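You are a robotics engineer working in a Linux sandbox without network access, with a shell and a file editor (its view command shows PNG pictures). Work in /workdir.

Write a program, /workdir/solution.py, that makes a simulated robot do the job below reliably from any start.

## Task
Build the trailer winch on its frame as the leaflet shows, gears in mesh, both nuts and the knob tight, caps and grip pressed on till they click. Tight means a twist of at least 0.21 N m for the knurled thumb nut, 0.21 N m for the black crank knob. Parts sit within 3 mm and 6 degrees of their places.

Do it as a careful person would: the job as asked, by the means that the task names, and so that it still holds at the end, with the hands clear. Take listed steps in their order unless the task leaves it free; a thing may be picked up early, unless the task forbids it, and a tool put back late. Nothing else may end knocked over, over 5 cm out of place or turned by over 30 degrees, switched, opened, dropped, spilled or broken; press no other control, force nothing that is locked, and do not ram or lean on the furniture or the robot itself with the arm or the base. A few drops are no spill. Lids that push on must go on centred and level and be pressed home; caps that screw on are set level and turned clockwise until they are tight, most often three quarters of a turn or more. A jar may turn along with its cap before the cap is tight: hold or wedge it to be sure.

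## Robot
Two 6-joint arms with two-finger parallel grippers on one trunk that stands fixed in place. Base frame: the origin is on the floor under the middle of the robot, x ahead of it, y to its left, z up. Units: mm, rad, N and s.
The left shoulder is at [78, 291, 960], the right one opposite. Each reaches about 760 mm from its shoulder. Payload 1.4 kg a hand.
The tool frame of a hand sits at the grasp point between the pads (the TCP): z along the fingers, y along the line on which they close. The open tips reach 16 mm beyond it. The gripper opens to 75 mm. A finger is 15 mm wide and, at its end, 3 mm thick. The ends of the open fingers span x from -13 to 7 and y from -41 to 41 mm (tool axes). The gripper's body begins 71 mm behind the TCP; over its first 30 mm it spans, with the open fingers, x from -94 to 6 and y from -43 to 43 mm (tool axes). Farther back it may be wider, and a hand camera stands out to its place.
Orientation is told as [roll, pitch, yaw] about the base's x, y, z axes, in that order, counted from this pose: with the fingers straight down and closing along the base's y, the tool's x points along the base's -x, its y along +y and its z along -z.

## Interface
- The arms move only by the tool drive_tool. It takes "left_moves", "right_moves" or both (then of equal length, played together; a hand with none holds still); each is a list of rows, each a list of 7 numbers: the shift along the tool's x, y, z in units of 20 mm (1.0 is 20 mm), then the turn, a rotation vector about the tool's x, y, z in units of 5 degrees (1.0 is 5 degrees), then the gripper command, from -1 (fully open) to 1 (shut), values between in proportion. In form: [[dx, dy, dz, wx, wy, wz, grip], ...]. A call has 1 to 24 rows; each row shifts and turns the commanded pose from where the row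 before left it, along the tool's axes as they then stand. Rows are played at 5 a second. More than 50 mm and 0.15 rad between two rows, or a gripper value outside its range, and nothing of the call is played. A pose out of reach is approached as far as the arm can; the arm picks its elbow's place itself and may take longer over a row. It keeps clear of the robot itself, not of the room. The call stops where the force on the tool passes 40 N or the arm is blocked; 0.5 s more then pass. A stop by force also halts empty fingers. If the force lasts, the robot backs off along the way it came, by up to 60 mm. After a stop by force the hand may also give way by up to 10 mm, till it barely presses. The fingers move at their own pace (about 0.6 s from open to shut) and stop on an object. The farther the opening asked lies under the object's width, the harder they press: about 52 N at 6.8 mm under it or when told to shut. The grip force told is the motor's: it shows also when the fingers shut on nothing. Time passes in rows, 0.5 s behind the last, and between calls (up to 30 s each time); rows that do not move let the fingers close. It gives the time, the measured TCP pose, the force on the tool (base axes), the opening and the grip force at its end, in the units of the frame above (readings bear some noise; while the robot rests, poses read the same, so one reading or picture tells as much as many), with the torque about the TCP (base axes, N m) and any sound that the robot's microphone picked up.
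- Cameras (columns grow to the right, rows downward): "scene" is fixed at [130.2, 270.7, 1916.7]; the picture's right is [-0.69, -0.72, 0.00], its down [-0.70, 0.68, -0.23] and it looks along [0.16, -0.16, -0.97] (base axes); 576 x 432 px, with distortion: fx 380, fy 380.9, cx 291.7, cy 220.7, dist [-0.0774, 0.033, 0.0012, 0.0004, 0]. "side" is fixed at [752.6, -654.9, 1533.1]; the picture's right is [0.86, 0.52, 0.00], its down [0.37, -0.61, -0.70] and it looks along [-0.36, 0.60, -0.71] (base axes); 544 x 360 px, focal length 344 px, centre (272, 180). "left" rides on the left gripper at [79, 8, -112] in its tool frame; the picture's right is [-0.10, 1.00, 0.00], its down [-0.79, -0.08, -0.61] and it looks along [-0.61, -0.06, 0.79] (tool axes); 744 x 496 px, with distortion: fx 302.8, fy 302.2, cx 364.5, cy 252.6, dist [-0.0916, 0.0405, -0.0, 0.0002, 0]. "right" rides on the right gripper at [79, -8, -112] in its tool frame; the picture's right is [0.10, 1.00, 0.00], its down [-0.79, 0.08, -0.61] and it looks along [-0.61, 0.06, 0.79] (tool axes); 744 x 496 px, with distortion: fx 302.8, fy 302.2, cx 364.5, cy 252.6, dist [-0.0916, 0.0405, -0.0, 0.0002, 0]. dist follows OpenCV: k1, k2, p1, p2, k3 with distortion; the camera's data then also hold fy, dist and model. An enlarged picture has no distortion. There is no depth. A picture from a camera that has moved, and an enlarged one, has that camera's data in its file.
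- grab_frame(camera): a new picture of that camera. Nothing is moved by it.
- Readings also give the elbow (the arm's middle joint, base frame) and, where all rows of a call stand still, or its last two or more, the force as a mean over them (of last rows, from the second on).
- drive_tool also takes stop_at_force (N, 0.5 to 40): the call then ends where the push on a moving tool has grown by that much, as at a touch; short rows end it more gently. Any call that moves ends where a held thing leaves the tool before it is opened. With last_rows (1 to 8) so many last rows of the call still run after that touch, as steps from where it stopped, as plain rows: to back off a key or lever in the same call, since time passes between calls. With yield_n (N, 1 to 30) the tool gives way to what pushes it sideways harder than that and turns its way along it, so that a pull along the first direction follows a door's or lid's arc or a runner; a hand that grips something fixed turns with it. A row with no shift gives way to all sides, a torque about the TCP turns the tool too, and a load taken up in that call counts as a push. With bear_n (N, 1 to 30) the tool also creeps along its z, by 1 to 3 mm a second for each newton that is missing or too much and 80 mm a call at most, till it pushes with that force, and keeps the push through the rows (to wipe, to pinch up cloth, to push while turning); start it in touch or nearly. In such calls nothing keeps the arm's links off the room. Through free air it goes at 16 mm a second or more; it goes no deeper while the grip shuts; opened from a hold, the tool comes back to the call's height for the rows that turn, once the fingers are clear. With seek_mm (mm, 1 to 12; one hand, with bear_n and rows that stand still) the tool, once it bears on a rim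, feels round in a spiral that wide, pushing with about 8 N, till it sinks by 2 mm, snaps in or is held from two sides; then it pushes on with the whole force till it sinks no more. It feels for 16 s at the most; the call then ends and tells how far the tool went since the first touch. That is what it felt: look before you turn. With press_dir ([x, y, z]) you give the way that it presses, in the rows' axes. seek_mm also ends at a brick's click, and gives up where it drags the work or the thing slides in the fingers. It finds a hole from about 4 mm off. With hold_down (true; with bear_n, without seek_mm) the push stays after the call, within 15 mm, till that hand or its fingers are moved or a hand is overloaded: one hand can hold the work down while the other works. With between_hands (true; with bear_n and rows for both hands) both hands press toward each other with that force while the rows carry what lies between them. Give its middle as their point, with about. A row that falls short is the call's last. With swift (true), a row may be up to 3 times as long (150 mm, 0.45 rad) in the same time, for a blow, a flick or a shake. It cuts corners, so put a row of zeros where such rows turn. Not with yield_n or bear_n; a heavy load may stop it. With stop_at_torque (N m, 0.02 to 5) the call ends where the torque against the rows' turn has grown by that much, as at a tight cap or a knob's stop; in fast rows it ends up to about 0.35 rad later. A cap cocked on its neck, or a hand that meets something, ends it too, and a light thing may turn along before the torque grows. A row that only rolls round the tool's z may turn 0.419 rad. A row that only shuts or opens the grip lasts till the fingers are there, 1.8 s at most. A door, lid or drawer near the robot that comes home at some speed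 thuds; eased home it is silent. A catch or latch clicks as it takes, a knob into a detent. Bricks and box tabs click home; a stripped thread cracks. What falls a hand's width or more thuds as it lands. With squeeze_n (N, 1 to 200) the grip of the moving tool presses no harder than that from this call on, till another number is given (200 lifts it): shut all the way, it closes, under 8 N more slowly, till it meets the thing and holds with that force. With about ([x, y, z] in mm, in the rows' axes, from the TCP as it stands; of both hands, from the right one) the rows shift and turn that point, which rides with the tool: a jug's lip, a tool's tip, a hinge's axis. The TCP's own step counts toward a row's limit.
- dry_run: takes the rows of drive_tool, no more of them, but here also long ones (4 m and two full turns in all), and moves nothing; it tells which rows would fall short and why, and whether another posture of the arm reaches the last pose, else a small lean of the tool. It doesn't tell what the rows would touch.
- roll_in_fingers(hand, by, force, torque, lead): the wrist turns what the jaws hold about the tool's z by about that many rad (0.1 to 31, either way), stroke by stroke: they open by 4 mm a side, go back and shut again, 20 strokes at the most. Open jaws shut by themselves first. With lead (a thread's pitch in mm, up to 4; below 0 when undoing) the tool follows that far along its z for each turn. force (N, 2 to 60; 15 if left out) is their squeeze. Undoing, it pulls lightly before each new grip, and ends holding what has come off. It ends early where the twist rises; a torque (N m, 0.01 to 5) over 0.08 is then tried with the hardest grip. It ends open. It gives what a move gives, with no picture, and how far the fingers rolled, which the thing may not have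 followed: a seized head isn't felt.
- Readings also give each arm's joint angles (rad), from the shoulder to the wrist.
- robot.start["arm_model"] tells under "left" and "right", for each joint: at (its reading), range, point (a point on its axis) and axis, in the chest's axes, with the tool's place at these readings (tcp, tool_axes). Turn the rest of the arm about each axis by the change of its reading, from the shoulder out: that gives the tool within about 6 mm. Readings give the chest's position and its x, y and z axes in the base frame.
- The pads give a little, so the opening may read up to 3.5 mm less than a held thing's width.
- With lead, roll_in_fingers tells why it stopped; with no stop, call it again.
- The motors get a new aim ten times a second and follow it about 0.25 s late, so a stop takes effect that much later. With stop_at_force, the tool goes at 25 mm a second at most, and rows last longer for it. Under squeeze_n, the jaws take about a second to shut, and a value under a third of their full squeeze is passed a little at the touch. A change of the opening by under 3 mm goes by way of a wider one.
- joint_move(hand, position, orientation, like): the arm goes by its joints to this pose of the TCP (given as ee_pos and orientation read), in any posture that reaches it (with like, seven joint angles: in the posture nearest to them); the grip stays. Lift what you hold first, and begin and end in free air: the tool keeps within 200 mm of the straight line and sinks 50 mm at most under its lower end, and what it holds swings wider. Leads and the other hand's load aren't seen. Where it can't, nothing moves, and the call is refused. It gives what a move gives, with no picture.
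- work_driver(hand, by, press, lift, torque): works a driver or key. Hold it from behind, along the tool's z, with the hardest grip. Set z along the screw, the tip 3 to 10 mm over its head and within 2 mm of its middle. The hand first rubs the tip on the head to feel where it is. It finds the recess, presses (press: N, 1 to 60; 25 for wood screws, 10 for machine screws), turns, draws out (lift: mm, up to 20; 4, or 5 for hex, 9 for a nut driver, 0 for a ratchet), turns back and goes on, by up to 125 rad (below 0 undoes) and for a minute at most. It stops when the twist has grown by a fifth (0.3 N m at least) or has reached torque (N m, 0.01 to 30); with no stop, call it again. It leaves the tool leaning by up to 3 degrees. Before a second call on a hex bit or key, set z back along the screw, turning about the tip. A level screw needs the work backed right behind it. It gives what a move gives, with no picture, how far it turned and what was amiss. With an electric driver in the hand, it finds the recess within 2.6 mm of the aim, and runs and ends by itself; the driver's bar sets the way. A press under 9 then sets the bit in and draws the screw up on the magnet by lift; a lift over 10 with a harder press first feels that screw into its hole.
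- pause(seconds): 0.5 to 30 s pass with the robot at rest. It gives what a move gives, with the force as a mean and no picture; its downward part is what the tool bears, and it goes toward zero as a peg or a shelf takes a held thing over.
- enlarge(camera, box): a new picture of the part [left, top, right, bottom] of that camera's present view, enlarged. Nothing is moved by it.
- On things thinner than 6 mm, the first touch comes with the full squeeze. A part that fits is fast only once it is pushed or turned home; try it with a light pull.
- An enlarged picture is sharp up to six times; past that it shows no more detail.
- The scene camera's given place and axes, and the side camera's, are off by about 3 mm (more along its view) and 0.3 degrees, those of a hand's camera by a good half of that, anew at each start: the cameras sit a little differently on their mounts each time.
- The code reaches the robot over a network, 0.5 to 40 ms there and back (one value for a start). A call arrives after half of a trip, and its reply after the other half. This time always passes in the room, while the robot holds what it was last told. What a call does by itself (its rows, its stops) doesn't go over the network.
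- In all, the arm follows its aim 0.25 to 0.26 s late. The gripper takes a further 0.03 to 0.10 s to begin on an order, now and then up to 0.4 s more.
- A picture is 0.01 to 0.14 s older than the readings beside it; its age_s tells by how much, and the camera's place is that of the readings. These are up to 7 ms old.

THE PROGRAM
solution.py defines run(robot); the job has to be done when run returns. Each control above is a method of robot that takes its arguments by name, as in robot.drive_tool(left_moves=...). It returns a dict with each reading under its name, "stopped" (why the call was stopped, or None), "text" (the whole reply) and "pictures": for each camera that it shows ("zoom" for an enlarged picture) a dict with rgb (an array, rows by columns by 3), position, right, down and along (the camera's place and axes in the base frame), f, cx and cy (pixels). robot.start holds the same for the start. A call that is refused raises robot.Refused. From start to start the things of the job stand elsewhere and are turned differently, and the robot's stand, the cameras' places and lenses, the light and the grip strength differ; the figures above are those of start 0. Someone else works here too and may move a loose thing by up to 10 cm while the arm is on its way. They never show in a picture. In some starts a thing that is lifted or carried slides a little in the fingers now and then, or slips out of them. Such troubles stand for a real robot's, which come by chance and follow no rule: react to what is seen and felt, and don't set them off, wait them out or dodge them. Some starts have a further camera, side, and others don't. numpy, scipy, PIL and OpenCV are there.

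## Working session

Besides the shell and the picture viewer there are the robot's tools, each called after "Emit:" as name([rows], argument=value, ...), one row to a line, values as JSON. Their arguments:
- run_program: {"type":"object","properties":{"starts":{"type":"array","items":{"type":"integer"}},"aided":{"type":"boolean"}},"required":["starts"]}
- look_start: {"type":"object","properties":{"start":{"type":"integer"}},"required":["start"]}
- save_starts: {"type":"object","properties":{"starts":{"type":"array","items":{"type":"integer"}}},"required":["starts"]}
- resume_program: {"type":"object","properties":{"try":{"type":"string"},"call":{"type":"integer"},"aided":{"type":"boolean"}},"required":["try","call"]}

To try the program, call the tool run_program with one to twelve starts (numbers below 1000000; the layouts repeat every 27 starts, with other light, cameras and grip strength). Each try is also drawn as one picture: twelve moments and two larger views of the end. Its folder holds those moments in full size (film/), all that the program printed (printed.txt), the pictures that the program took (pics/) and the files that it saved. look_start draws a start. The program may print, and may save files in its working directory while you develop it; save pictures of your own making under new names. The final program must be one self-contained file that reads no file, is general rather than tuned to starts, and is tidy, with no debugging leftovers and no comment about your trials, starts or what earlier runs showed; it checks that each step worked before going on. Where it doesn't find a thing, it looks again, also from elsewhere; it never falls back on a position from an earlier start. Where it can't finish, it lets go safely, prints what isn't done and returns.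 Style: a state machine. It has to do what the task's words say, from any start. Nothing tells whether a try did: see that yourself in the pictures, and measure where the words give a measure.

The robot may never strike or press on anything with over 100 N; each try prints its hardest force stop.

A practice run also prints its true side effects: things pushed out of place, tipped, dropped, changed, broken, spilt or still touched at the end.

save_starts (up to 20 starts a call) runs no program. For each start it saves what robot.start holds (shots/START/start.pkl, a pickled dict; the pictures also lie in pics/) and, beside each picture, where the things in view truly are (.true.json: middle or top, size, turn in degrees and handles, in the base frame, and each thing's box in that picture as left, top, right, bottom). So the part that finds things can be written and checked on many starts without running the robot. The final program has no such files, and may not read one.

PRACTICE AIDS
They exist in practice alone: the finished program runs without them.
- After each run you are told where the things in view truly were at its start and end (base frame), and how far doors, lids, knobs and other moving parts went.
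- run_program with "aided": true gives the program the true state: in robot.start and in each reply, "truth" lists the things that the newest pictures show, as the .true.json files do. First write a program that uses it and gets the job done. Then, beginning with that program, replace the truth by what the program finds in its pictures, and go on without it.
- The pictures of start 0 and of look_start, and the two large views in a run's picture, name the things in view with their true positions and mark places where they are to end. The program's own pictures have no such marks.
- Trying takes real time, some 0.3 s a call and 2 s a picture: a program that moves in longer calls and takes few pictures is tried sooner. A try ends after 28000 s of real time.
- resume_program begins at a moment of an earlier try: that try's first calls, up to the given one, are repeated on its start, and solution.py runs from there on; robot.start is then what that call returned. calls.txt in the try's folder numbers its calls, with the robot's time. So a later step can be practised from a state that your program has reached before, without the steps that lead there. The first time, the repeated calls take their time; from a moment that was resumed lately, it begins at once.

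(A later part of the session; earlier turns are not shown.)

View /workdir/view/r3a.png

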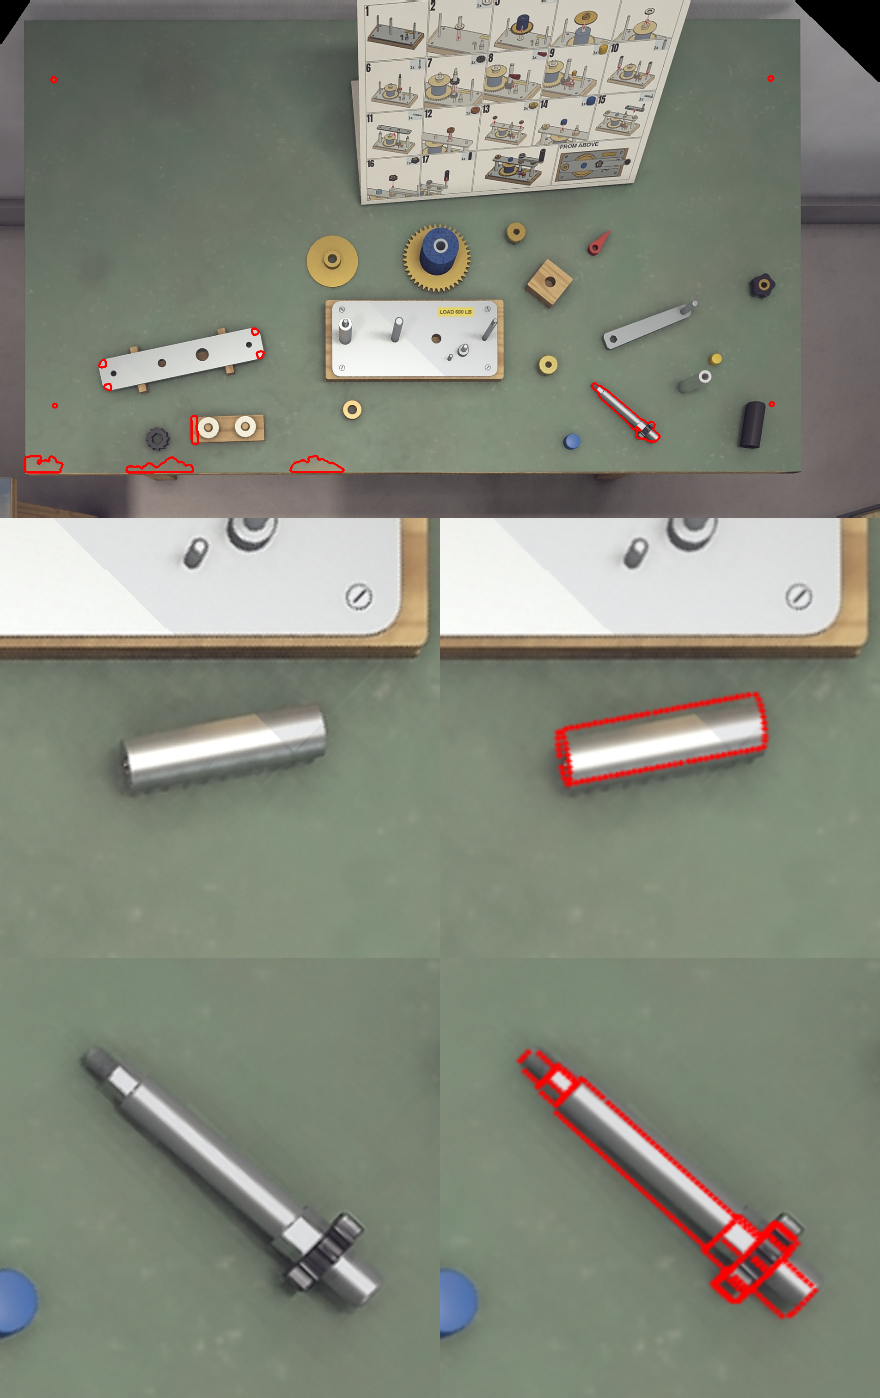

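```bash
cd /workdir; wc -l src/*.py; ls dev; cat src/j_plans.py
```

```text
   156 src/a_geometry.py
   178 src/b_shapes.py
   180 src/c_parts.py
   224 src/d_vision.py
   167 src/e_survey.py
    64 src/f_tracker.py
   356 src/g_arm.py
   250 src/h_scene.py
   157 src/i_routes.py
   306 src/j_plans.py
    80 src/k_steps.py
   334 src/l_skills.py
   231 src/m_fastening.py
   221 src/n_main.py
  2904 total
__pycache__
arm0.py
bias.py
c1.py
c2.py
c3.py
c4.py
cam.py
drv.py
drv2.py
ed.py
fake.py
fing.py
g1.py
hook.py
ins.py
kin.py
leaf.py
m1.py
m2.py
m3.py
n.sh
obs.py
ortho.py
p1.py
p2.py
q1.py
q2.py
q3.py
q4.py
q5.py
q6.py
q7.py
q8.py
r1.py
r2.py
r3.py
r4.py
rp.py
s1.py
s2.py
sheet.py
shp.py
src_023
t1.pkl
t1.py
t2.py
t3.pkl
t3.py
t4.py
t5.py
t6.py
t7.py
t8.py
t9.py
tune.py
util.py
w.sh
worlds
from i_routes import *


# ------------------------------------------------------------------- plans

@dataclass(frozen=True)
class Hold:
    """A way to take a part: where the fingertips go, its width there, and the hand's headings."""
    tips: tuple
    width: float
    headings: range = range(0, 360, 15)
    makeshift: bool = False    # it only serves to bring the part nearer


HOLDS = {
    "washer": [Hold((0, 0, -4.5), 32)],
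    "drum": [Hold((0, 0, 24), 54)],
    "cheek": [Hold((0, 0, 3.8), 25.7)],
    "shaft": [Hold((0, 0, 80), 14, range(0, 360, 12))],
    "ring": [Hold((0, 0, 2), 35, range(15, 360, 30))],
    "pawl": [Hold((0, 0, 2), 18, range(0, 360, 180)), Hold((-13, 0, 2), 44, range(90, 360, 180))],
    "yellow cap": [Hold((0, 0, 2.5), 16)],
    "tube": [Hold((0, 0, 48), 19)],
    "plate": [Hold((0, 0, -5), 48, range(0, 360, 180))],
    "bush": [Hold((0, 0, 4.5), 28)],
    "nut": [Hold((0, 0, 4), 30)],
    "blue cap": [Hold((0, 0, 3), 23)],
    "crank": [Hold((58, 0, 2), 23, range(0, 360, 180)), Hold((*CRANK_PIN, 20), 10, makeshift=True)],
    "knob": [Hold((0, 0, 4), 33)],
    "grip": [Hold((0, 0, 42), 27)],
}
TILTS = (-20, -10, 0, 10, 20, 30, 35, 40, 45, 49, 52, 57, 62)
WEIGHTS = dict(drum=4.7, cheek=1.0, shaft=1.7, tube=0.8, plate=2.5, crank=2.6, ring=0.5, nut=0.5)    # N
DRAG_SPOTS = {"crank": [(x, 0, 10) for x in (0, 45, 85)]}
DRAG_BEYOND = 4.0    # how far past a part's middle the fingers bear on it
ELBOW_ROOM = 18.0    # how much wider than a part the fingers open to take it


@dataclass(eq=False)
class Grasp:
    arm: Arm
    hold: Hold
    tool: np.ndarray    # the tool's pose on the part

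    @property
    def tilt(self):
        return np.pi - lean_of(self.tool)

    @property
    def opening(self):
        return min(self.hold.width + ELBOW_ROOM, FULL_OPENING)


@dataclass
class Move:
    """Take a part with this grasp and bring it to that pose."""
    grasp: Grasp
    target: np.ndarray
    cost: float
    final: bool


def lowest_tip(axes):
    """The middle of that edge of the shut fingertips which is lowest with the tool turned so."""
    return min(np.array([(-5, 0, 16), (7, 0, 16), (1, -3.2, 16), (1, 3.2, 16)]), key=axes[2].dot)


def tool_at(tips, heading, tilt):
    """The tool's pose with its lowest corner at that height and its pads on that upright."""
    axes = tool_axes(heading, tilt)
    offset = axes @ (np.clip(1 + 5 * tilt, -4, 6), 0, 16)
    offset[2] = min(axes[2] @ (x, 0, 16) for x in (-5, 7))
    return pose(tips - offset, axes)


def grasps_of(scene, thing):
    """All ways to take the thing with the fingers closing level."""
    holds = HOLDS[thing.kind]
    if thing.lying:
        tips = apply(thing.pose, holds[0].tips) - UP * min(holds[0].width / 2 - 2, 8)
        tools = [(holds[0], inv(thing.pose) @ tool_at(tips, bearing(way * thing.pose[:, 2]), tilt * DEG))
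                 for way in (1, -1) for tilt in range(-60, 61, 10)]
    else:
        tools = [(hold, tool_at(hold.tips, heading * DEG, tilt * DEG))
                 for hold in holds for heading in hold.headings for tilt in TILTS]
    return [Grasp(arm, hold, tool) for arm in scene.arms for hold, tool in tools]


def strain(arm, *tools):
    """A cost that grows as the joints come near their limits at any of these poses."""
    cost = 0.0
    for tool in tools:
        q = arm.solve(tool)
        if q is None:
            return np.inf
        bend = min(q[2], arm.elbow(tool)) - JOINT_LOW[2]
        near = max(0.0, 1 - leeway(q) / 0.15) ** 2 + max(0.0, 1 - bend / 0.5) ** 2
        cost = max(cost, 3 * near + 0.15 * (q[4] ** 2 + 0.3 * q[5] ** 2))
    return cost


def room_for(tool, width, things):
    """How clear the gripper is of the bench and the things, but for what is under its very tips."""
    points = apply(tool, gripper_skin(width))
    tips = points[:len(FINGER_SKIN), 2].min()
    points[:-len(PALM_SKIN), 2] = np.maximum(points[:-len(PALM_SKIN), 2], tips + 4)
    return min(clearance(points, things, 15.0), points[-len(PALM_SKIN):, 2].min() - BENCH_Z + 5)


def crowding(room):
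    return 8 / room - 8 / 15 if room > 1.5 else np.inf


def neighbours(scene, point, *left_out):
    return [t for t in scene.obstacles(*left_out) if t.shape.distance(apply(inv(t.pose), [point]))[0] < 220]


def drop_height(tool, width, things, depth):
    """How far above its seat a part must be let go to keep the gripper clear; and the room there."""
    heights = np.linspace(depth, 0, int(depth / 9) + 3)
    lowest, least = np.inf, 15.0
    for height in heights:
        room = min(room_for(raised(tool, height), width + spare, things) for spare in (0, 7))
        if room < 3:
            break
        lowest, least = height, min(least, room)
    return lowest, least


def cost_table(poses, grasps, cost):
    """The cost of each grasp at each pose; tool poses that come up again are reckoned once."""
    known, table = {}, np.zeros((len(poses), len(grasps)))
    tools = np.array(poses)[:, None] @ np.array([grasp.tool for grasp in grasps])
    keys = tools.round(2) + 0.0
    for i, j in np.ndindex(table.shape):
        key = grasps[j].arm, keys[i, j].tobytes()
        if key not in known:
            known[key] = cost(grasps[j], tools[i, j])
        table[i, j] = known[key]
    return table


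def free_spots(scene, thing, toward):
    """Poses on the open bench at which to set the thing down on its way to that point."""
    others = scene.obstacles(thing)
    grid = np.mgrid[260:640:20, -460:560:20, BENCH_Z + 5:BENCH_Z + 6].reshape(3, -1).T
    rim = scene.corners.astype(np.float32)
    room = np.min([t.shape.distance(apply(inv(t.pose), grid)) for t in others]
                  + [[cv2.pointPolygonTest(rim, point[:2], True) for point in grid]], 0)
    feet = [min((arm.foot[:2, 3] for arm in scene.arms), key=lambda foot: norm(foot - end[:2]))
            for end in (thing.at, toward)]
    both = [arm.foot[:2, 3] for arm in scene.arms]
    resting = raised(thing.pose, -BENCH_Z) if thing.lying else np.eye(4)
    resting, poses = shifted(resting, -apply(resting, HOLDS[thing.kind][0].tips) * (1, 1, 0)), []
    merits = [np.minimum(room, 65) - 0.15 * np.maximum(cdist(grid[:, :2], pair).max(1), 400)
              for pair in (feet, both)]
    for merit in merits * 4:
        spot = grid[np.argmax(np.where(room > 30, merit, -np.inf))]
        room[norm(grid - spot) < 65] = 0
        for yaw in np.arange(0, 360, 15) * DEG:
            place = upright(*spot[:2], BENCH_Z, yaw) @ resting
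            points = apply(place, part_skin(thing.kind))
            if clearance(points, others, 16) > 15 and all(
                    cv2.pointPolygonTest(rim, point[:2], True) > 15 for point in points[::5]):
                poses.append(place)
    return poses


def hidden_share(points, eye, screens):
    hidden = [t.shape.hides(apply(inv(t.pose), points), apply(inv(t.pose), eye), 0) for t in screens]
    return np.mean(np.any(hidden, 0))


def drawbacks(scene, thing, grasp, shunned):
    """A cost for a grasp from which the thing is hard to see, or that is like one that has failed."""
    tool, rims = thing.pose @ grasp.tool, thing.shape.rims[:, 0]
    screens = [t for t in scene.things if t is not thing and t.shape.height > 25 and norm(t.at - thing.at) < 150]
    hidden = hidden_share(apply(thing.pose, rims[::len(rims) // 25]),
                          (raised(tool, 20) @ grasp.arm.mount)[:3, 3], screens)
    return 4 * hidden ** 2 + sum(np.exp(-(distance_between(other, tool, 60) / 25) ** 2) for other in shunned)


def taking_cost(scene, thing):
    """A function that gives the cost of taking the thing with a grasp, the tool at a given pose."""
    around = functools.cache(lambda x, y: neighbours(scene, (x, y, BENCH_Z + 30), thing))

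    def cost(grasp, tool):
        effort = strain(grasp.arm, tool)
        if effort == np.inf:
            return effort
        things = around(*tool[:2, 3] // 40 * 40 + 20)
        room = min(room_for(raised(tool, h), grasp.opening, things) for h in (0, 30))
        return effort + crowding(room) + 0.7 * grasp.hold.makeshift

    return cost


def plan_move(scene, thing, step, seats, seat_costs, shunned):
    """The best way to bring the thing to one of its seats, or on its way there."""
    grasps = grasps_of(scene, thing)
    tilts = np.array([grasp.tilt for grasp in grasps]) ** 2
    standing, around_seat = taking_cost(scene, thing), neighbours(scene, seats[0][:3, 3], thing)

    def seated(grasp, tool):
        cost = np.inf if grasp.hold.makeshift else strain(grasp.arm, raised(tool, max(step.gates) + 8), tool)
        if cost == np.inf:
            return cost
        drop, room = drop_height(tool, grasp.hold.width, around_seat, step.depth)
        return cost + drop * step.drop_cost + 0.5 * crowding(room) if drop < step.depth else np.inf

    take = cost_table([thing.pose], grasps, standing)[0]
    for index in np.flatnonzero(take < np.inf):
        take[index] += drawbacks(scene, thing, grasps[index], shunned)
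    put = cost_table(seats, grasps, seated) + (2.5 if step.fix else 1) * tilts + np.reshape(seat_costs, (-1, 1))
    seat, best = np.unravel_index(np.argmin(take + put), put.shape)
    move = Move(grasps[best], seats[seat], (take + put).min(), True)
    note("plan", thing.kind, "take %.1f put %.1f direct %.1f" % (take.min(), put.min(), move.cost))
    detour = 2.5
    may_rest = thing.lying or not thing.carrier and thing.kind not in FOOT_HEIGHTS
    if may_rest and move.cost > take.min() + put.min() + detour + 0.5:
        spots = free_spots(scene, thing, seats[0][:3, 3])
        there = cost_table(spots, grasps, standing)
        total = take + 0.5 * tilts + there + (there + put.min(0)).min(1)[:, None] + detour
        spot, best = np.unravel_index(np.argmin(total), total.shape)
        if total.min() < move.cost:
            move = Move(grasps[best], spots[spot], total.min(), False)
    note("  ->", move.grasp.arm.hand, "tilt %.0f cost %.1f" % (move.grasp.tilt / DEG, move.cost), move.final,
         "heading %.0f %.0f" % tuple(bearing(-(p @ move.grasp.tool)[:, 0]) / DEG for p in (thing.pose, move.target)),
         thing.at, move.target[:3, 3])
    return move


def free_shifts(scene, thing, way):
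    """Shifts along the bench, about that way, for which the thing has room; each with a cost."""
    things, body = neighbours(scene, thing.at, thing), apply(thing.pose, part_skin(thing.kind))
    grasps, standing = grasps_of(scene, thing)[::3], taking_cost(scene, thing)
    needed, shifts = min(4, clearance(body, things) - 1), []
    for turn in np.arange(-60, 61, 20) * DEG:
        steps = np.outer(np.arange(5, 101, 5), rz(way + turn)[:, 0])
        free = list(itertools.takewhile(lambda shift: clearance(body + shift, things, 5.0) > needed, steps))
        for shift in free[:2:-4]:
            there = cost_table([shifted(thing.pose, shift)], grasps, standing).min()
            shifts.append((min(there, 9 - norm(shift) / 30) + norm(shift) / 150 + 0.5 * turn ** 2, shift))
    return sorted(shifts, key=lambda option: option[0])


def plan_drag(scene, thing):
    """An arm, a pose at which its shut fingers bear on the thing, and a shift that draws it nearer."""
    things, best, least = neighbours(scene, thing.at, thing), None, np.inf
    tops = DRAG_SPOTS.get(thing.kind, [UP * thing.shape.height] * int(thing.shape.height < 20))
    for arm in scene.arms:
        out, tools = bearing(thing.at - arm.foot[:3, 3]), []
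        for top, tilt, turn, roll in itertools.product(tops, (35, 45, 52, 58, 62), (-20, 0, 20), (-90, 0, 90)):
            axes = tool_axes(out + turn * DEG, tilt * DEG) @ rz(roll * DEG)
            tool = pose(apply(thing.pose, top) + rz(out)[:, 0] * DRAG_BEYOND - axes @ lowest_tip(axes), axes)
            tools += [tool] * (arm.solve(tool) is not None)
        for (cost, shift), tool in itertools.product(tools and free_shifts(scene, thing, out + np.pi), tools):
            if cost < least:
                cost += strain(arm, tool, shifted(tool, shift))
            if cost < least:
                cost += crowding(min(room_for(shifted(tool, shift * k / 4), 0, things) for k in range(5)))
            if cost < least:
                best, least = (arm, tool, shift), cost
    note("  drag", least, best and (best[0].hand, best[0].solve(best[1]), 180 - lean_of(best[1]) / DEG, best[2]))
    return best


def vantage(scene, arm, points, screens, keep_off, other_eye=None):
    """A way to where the arm sees these points well, across the other eye's line."""
    centre = points.mean(0)
    things = scene.obstacles()
    screens = [t for t in screens if norm(t.at - centre) < 260]
    cloud = gripper_skin(FULL_OPENING)[::4]

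    def promise(q):
        sight = centre - (arm.frames(q)[-1] @ arm.mount)[:3, 3]
        across = 1 if other_eye is None else norm(np.cross(unit(sight), unit(centre - other_eye)))
        return across / (norm(sight) + 150)

    def share(q):
        frames = arm.frames(q)
        camera, gripper = frames[-1] @ arm.mount, apply(frames[-1], cloud)
        if (gap_between(swept(arm, [q]), keep_off) < ARMS_APART + 10 or gripper[:, 2].min() < BENCH_Z + 35
                or clearance(gripper, things) < 25
                or not arm.lens.inside(arm.lens.lens(apply(inv(camera), centre)), 40)):
            return 0.0
        return (1 - hidden_share(points, camera[:3, 3], screens + arm.gripper(frames[-1], FULL_OPENING)[:2])) ** 2

    options, straight = [], bearing(centre - arm.foot[:3, 3])
    for turn, dip, distance, off_axis in itertools.product(
            np.arange(-75, 76, 15) * DEG, np.array([15, 27, 42]) * DEG,
            (190, 240, 300, 370, 450, 550), np.array([15, 45]) * DEG):
        axes = tool_axes(straight + turn, np.pi / 2 - dip - off_axis)
        eye = centre - distance * (rz(straight + turn) @ ry(dip))[:, 0]
        options.append(arm.solve(pose(eye - axes @ arm.mount[:3, 3], axes), EASY_ELBOW + 0.1))
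    best, merit = None, 1.25 * promise(arm.q) * share(arm.q)
    for q in sorted((q for q in options if q is not None and leeway(q) > 0.12), key=promise, reverse=True):
        if promise(q) <= merit:
            break
        value = promise(q) * share(q)
        if value > 1.03 * merit:
            path = plan_route(scene, arm, q)
            if gap_between(swept(arm, path), partner_balls(arm)) > ARMS_APART and arm.allows(path):
                best, merit = path, value
    note("  vantage", arm.hand, "moves" if best is not None else "stays", "%.2f" % (merit * 400))
    return best
```

```bash
cd /workdir; cat src/l_skills.py
```

```text
from k_steps import *

# ------------------------------------------------------------------ skills

SQUEEZE = 30
# How the shaft and the crank may lean and turn when they are touched.
PLAY = {"shaft": spread(0.2, 0.2, 0.1, 0.012, 0.012, 0.08), "crank": spread(0.5, 0.5, 0.5, 0.02, 0.05, 0.05)}


def slid(thing):
    """How far a held thing may have slid and rolled between the pads."""
    carry = adjoint(inv(thing.local) @ pose((0, 0, 10)))
    return carry @ spread(2.5, 0.5, 2.5, 0.03, 0.08, 0.03) @ carry.T + spread(0, 0, 0, 0, 0, 0.06)


def headroom(scene, thing, place):
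    """How far above that place the thing is clear of all that stands close by."""
    outline = apply(place, part_skin(thing.kind))[::4] * (1, 1, 0)
    outline = np.vstack([outline, np.c_[circle(25, place[:2, 3])[::8], np.zeros(12)]])
    things = neighbours(scene, place[:3, 3], thing, scene.leaflet)
    for height in range(160, 0, -10):
        if clearance(outline + UP * (place[2, 3] + height), things) < 12:
            return height + 10
    return 10


def reach_over(scene, arm, tool, height):
    """Brings the tool above that pose, with the way down to it free."""
    goal = arm.reach(raised(tool, height), EASY_ELBOW)
    travel(scene, arm, goal, np.linspace(goal, arm.reach(tool), 4))


def watch(scene, arm, thing, extra, any_turn=False):
    if not scene.look_at(arm, thing, extra, any_turn) and not scene.look_at(arm, thing, 5 * extra):
        raise Lost(f"the {thing.kind} is not in sight")


def close_on(scene, thing, grasp, extra):
    """Grips the thing where it stands."""
    arm = grasp.arm
    arm.opening = grasp.opening
    goal = thing.pose @ grasp.tool
    reach_over(scene, arm, goal, max(corners_of(thing)[:, 2].max() - goal[2, 3] + 38, 30))
    watch(scene, arm, thing, extra)
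    arm.slide(raised(thing.pose @ grasp.tool, 5))
    watch(scene, arm, thing, extra / 4)
    goal = thing.pose @ grasp.tool
    arm.settle(goal, above=5, within=1.3)
    arm.sink(arm.at[2] - goal[2, 3])
    note("  take err", apply(inv(goal), arm.at))
    arm.grip(0, SQUEEZE)
    note("  width", arm.width, "of", grasp.hold.width, apply(inv(goal), arm.at))
    if abs(arm.width + 1 - grasp.hold.width) > 4.5:
        raise Lost(f"the fingers missed the {thing.kind}")


def take(scene, thing, grasp):
    arm = grasp.arm
    close_on(scene, thing, grasp, standing_doubt(thing, 3, 1))
    height = 25 if thing.carrier is None else headroom(scene, thing, thing.pose)
    attach(scene, arm, thing, grasp)
    arm.slide(raised(arm.pose, height), 6)
    watch(scene, arm, thing, slid(thing))


def attach(scene, arm, thing, grasp):
    """Notes that the pads have centred the thing between them and carry it."""
    tracker = scene.tracker
    tracker.hand_over(thing, arm)
    between_pads = thing.pose @ grasp.tool
    carry = adjoint(grasp.tool)
    tracker.loosen(thing, carry @ spread(0.5, 2, 0.5, 0.02, 0.015, 0.02) @ carry.T)
    tracker.measure(tracker.slopes(thing, arm, between_pads)[1:2],
                    -apply(inv(arm.pose), between_pads[:3, 3])[1:2], spread(0.4))
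    arm.held, arm.held_width = thing, arm.width
    arm.load = WEIGHTS.get(thing.kind, 0.2), apply(thing.local, thing.shape.bounds.mean(0))


def let_go(scene, arm, carrier, spare=10.0):
    arm.unload(carrier)
    arm.aim = arm.q
    arm.grip(arm.width + spare)


def set_down(scene, arm, place):
    thing = arm.held
    reach_over(scene, arm, place @ inv(thing.local), 25)
    scene.look_around(arm)
    scene.look_at(arm, thing, slid(thing))
    goal = place @ inv(thing.local)
    arm.slide(raised(goal, 5))
    arm.sink(arm.at[2] - goal[2, 3] + 1)
    let_go(scene, arm, None, ELBOW_ROOM)
    thing.local = pose((*thing.at[:2], place[2, 3]), rz(yaw_of(thing.pose @ inv(place))) @ place[:3, :3])
    scene.tracker.enter(thing, standing_doubt(thing, 1.5))
    arm.slide(raised(arm.pose, thing.shape.height + 15))


def drag(scene, thing, arm, tool, shift):
    """Bears on the thing with shut fingers and draws it along the bench."""
    planned, tip = thing.at.copy(), lowest_tip(tool[:3, :3])
    arm.opening, arm.squeeze = 0, SQUEEZE
    reach_over(scene, arm, tool, 30)
    watch(scene, arm, thing, standing_doubt(thing, 3, 1))
    arm.slide(shifted(tool, thing.at - planned + 8 * UP))
    scene.look_at(arm, thing)
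    tool = shifted(tool, thing.at - planned)
    arm.settle(tool, tip, above=6, within=1.5)
    arm.sink(arm.at[2] - tool[2, 3] + 1, 5)
    with arm.bearing(3, tip):
        arm.play([arm.reach(tool)] * 2)
        note("  bearing", apply(arm.pose, tip) - apply(tool, tip), arm.force)
        arm.follow([arm.reach(shifted(tool, part)) for part in np.linspace(0, shift, int(norm(shift) / 5) + 2)])
    note("  dragged", apply(arm.pose, tip) - apply(shifted(tool, shift), tip), arm.force)
    arm.play([arm.q] * 2)
    arm.slide(shifted(arm.pose, 35 * UP + 20 * unit(shift)))
    thing.local = shifted(thing.local, shift)
    scene.tracker.loosen(thing, standing_doubt(thing, 4))
    watch(scene, arm, thing, standing_doubt(thing, 6), thing.kind in PERIODS)


def back_off(scene, arm):
    """After a mishap: opens a hand that carries nothing, and raises the hand clear."""
    arm.aim = arm.q
    with contextlib.suppress(Stopped, Lost):
        if arm.held:
            arm.grip(0, arm.squeeze)
    with contextlib.suppress(Stopped, Lost):
        if not arm.held:
            arm.grip(arm.opening or arm.width + 14)
    if arm.at[2] < 930:
        path = arm.line(raised(arm.pose, min(960 - arm.at[2], 110 if arm.held else 60)), 10)
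        with contextlib.suppress(Stopped, Lost):
            arm.follow(path)


def push_till_click(arm, tool, point, forces):
    """Pushes a point of the tool down toward that pose, harder and harder; tells whether something clicked."""
    clicks = arm.clicks
    for force in forces:
        with arm.bearing(force, point):
            arm.play([arm.reach(raised(tool, -1))] * 3)
        note("  push", force, arm.clicks - clicks, arm.at - tool[:3, 3], arm.force)
        if arm.clicks > clicks or arm.at[2] < tool[2, 3] - 6:
            break
    arm.play([arm.q] * 2)
    return arm.clicks > clicks


class Fitting:
    """Puts the part in one hand on its pin while the other hand's camera looks on."""

    def __init__(self, scene, arm, step, tool):
        self.scene, self.arm, self.step, self.thing = scene, arm, step, arm.held
        self.helper, self.guide = arm.partner, scene.one(step.guide)
        self.yaw = nearest_seat(scene, step, tool @ self.thing.local)
        self.clicks = arm.clicks
        self.over = max(headroom(scene, self.thing, self.place(0)), step.depth + 15)

    def place(self, height):
        return seat_of(self.scene, self.step, self.yaw) @ pose(UP * height)

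    def tool(self, height):
        return self.place(height) @ inv(self.thing.local)

    @property
    def height(self):
        return apply(inv(self.place(0)), self.thing.at)[2]

    @property
    def aside(self):
        return norm(apply(inv(self.place(0)), self.thing.at)[:2])

    @property
    def threaded(self):
        return self.height < self.step.depth - 7 and self.aside < 8

    @property
    def clicked(self):
        return self.arm.clicks > self.clicks

    def approach(self):
        scene, arm = self.scene, self.arm
        reach_over(scene, arm, self.tool(0), self.over)
        mouth = self.tool(self.step.depth + 4)
        radius = min(self.thing.shape.bounds[1, 1], 14)
        points = apply(self.place(self.step.depth),
                       [(*p, z) for r, z in ((4, -3), (radius, 5), (radius, 14)) for p in circle(r)[::9]])
        keep_off = swept(arm, [arm.reach(self.tool(h)) for h in (0, self.over / 2, self.over + 20)])
        screens = [t for t in scene.things if t not in (self.thing, self.guide)] + arm.gripper(mouth)
        path = vantage(scene, self.helper, points, screens, keep_off, (mouth @ arm.mount)[:3, 3])
        self.helper.opening = FULL_OPENING
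        if path:
            self.helper.follow(path)
        elif self.helper.width < FULL_OPENING - 5:
            self.helper.grip(FULL_OPENING)

    def look(self, *arms):
        """Sees the part and the top of its pin in the same pictures."""
        scene, seen = self.scene, set()
        for arm in arms:
            pin = apply(self.place(min(self.step.depth, self.height)), list(itertools.product((-12, 12), (-12, 12), (-25, 5))))
            view = scene.picture(arm, np.vstack([pin, corners_of(self.thing)]))
            extras = {scene.one("frame"): None, self.guide: PLAY.get(self.guide.kind), self.thing: slid(self.thing)}
            seen |= {thing for thing, extra in extras.items() if scene.sight(view, thing, extra) > ENOUGH}
            show(scene.aimed(view), [self.thing, self.guide])  # DEV
        note("  off", step_of(inv(self.place(self.step.depth)) @ self.thing.pose) * (1, 1, 1, 57.3, 57.3, 57.3), "sd",
             np.sqrt(np.diag(scene.tracker.expect(scene.tracker.slopes(self.thing, self.guide, self.thing.pose))))[:3])
        if self.thing not in seen:
            watch(scene, self.arm, self.thing, 3 * slid(self.thing))
        if self.guide not in seen and self.guide.kind == "crank":
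            watch(scene, arms[0], self.guide, 4 * PLAY["crank"])

    def line_up(self):
        arm, depth = self.arm, self.step.depth
        self.look(arm)
        if self.step.gates[0] > depth:
            arm.slide(self.tool(self.step.gates[0] + 8))
            arm.settle(self.tool(self.step.gates[0]), self.thing.local[:3, 3], above=6, within=1.5)
        arm.slide(self.tool(depth + 7))
        for _ in range(3):
            before = self.thing.local
            self.look(self.helper, arm)
            arm.settle(self.tool(depth - 1), self.thing.local[:3, 3], above=6)
            if distance_between(before, self.thing.local, 50) < 3:
                break

    def report(self, tag):  # DEV
        note("  " + tag, step_of(inv(self.place(0)) @ self.thing.pose) * (1, 1, 1, 57.3, 57.3, 57.3),  # DEV
             self.arm.force, self.arm.width)  # DEV

    def enter(self):
        """Sinks onto the top of the pin; tells whether the part has caught it."""
        arm, depth = self.arm, self.step.depth
        self.report("lined up")  # DEV
        arm.sink(self.height - depth + 5.5, 3)
        self.report("sunk")  # DEV
        if self.height > depth - 3 or self.step.fix == "screw":
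            with arm.bearing(1.2 if self.guide.kind == "crank" else 3, self.thing.local[:3, 3]):
                arm.shiver(arm.reach(self.tool(self.height - 1)), 6)
            self.report("nudged")  # DEV
        if self.height < depth - 4 and self.aside < 2.5 and not self.step.fix:
            return True
        self.look(self.helper, arm)
        return self.aside < (1.8 if self.height > depth - 3 else 3.0)

    def stir(self, radius, twist):
        """Leans on the part and stirs it, so that it finds its way down."""
        arm, path, low = self.arm, [], self.place(self.height - 8)
        for angle in np.arange(13) * np.pi / 3:
            stir = upright(*polar(radius * min(1, 0.5 + angle / 8), angle), 0, twist * np.sin(angle / 2))
            path.append(arm.reach(low @ stir @ inv(self.thing.local)))
        arm.follow([*path, arm.reach(low @ inv(self.thing.local))])

    def lower(self, height, slack):
        """Goes down to that height over the seat; tells whether it got within the slack of it."""
        twist = 4 * DEG if self.thing.kind in ("shaft", "crank", "ring") else 0.0
        self.arm.slide(self.tool(height - 1.5), 7)
        self.report("lowered")  # DEV
        for radius in (0, 1.5, 3.0):
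            if self.height < height + slack:
                break
            if radius:
                self.stir(radius, twist * radius)
            if self.height > height + 8:
                self.arm.slide(self.tool(max(height, self.height - 25)), 7)
            self.arm.shiver(self.arm.reach(self.tool(max(height - 3, self.height - 12))), 6)
            self.report("wiggled")  # DEV
        return self.height < height + slack and self.aside < 4.5

    def drop(self):
        """How far above its seat the part has to be let go."""
        things = neighbours(self.scene, self.place(0)[:3, 3], self.thing)
        return min(drop_height(self.tool(0), self.arm.width, things, self.step.depth)[0], self.step.depth - 6)

    def ease(self):
        """Lifts a part that has caught on its way down, and brings it in line again."""
        height = self.height + 5
        self.arm.slide(self.tool(height), 5)
        self.look(self.helper, self.arm)
        self.arm.shiver(self.arm.reach(self.tool(height)))

    def work_down(self, height, slack):
        for _ in range(2):
            if self.lower(height, slack):
                return True
            if not self.threaded:
                return False
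            self.ease()
        return self.lower(height, slack)

    def go_home(self):
        """Takes the part down as far as the gripper can follow it; tells whether it may be let go."""
        depth = self.step.depth
        if self.step.fix == "screw":
            return self.height < depth + 1
        for gate in self.step.gates:
            if self.drop() + 20 < gate < self.height + 12 and not self.work_down(gate - 12, 7):
                return self.threaded
        if self.step.fix == "press":
            if not self.work_down(0, min(depth - 2, 8)):
                return False
            if not self.clicked:
                push_till_click(self.arm, self.tool(0), self.thing.local[:3, 3], (5, 10, 15, 20))
            return True
        if self.thing.kind == "ring" and self.height > 60:
            self.arm.slide(self.tool(max(self.drop(), 50)), 7)
            self.scene.look_at(self.helper, self.guide, PLAY["shaft"])
            self.look(self.arm)
        drop = self.drop()
        note("  drop", drop)
        return self.work_down(drop, min(3 + drop, 7)) or self.threaded

    def release(self):
        let_go(self.scene, self.arm, self.guide)
        self.arm.slide(raised(self.arm.pose, max(self.over - self.height, 25)))

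    def check(self):
        """Looks where the part has come to rest; tells whether it is on its pin."""
        scene, thing = self.scene, self.thing
        fell = np.clip(self.height, 0, 25)
        yaw = yaw_of(inv(self.guide.pose) @ thing.pose)
        thing.carrier, thing.local = self.guide, upright(*self.step.at, self.step.seat, yaw)
        scene.tracker.enter(thing, spread(0.4, 0.4, 0.7, 0.01, 0.01, 0.03))
        extra = spread(0.3, 0.3, 3 + fell / 2.5, 0.03, 0.03, 0.1)
        seen = [scene.look_at(arm, thing, extra, thing.kind == "drum") for arm in (self.arm, self.helper)]
        self.report("CHECK " + thing.kind + str(seen))  # DEV
        if any(seen):
            return True
        poses = [thing.pose @ pose(UP * height) for height in np.arange(0, self.step.gates[0] + 4, 6)]
        scene.tracker.loosen(thing, spread(1, 1, 2, 0.02, 0.02, 0.1))
        view = scene.picture(self.helper, np.vstack([corners_of(Thing(thing.kind, place)) for place in poses]))
        scene.find_among(view, thing, poses)
        return scene.sight(view, thing, extra) > 1.5 * ENOUGH
```

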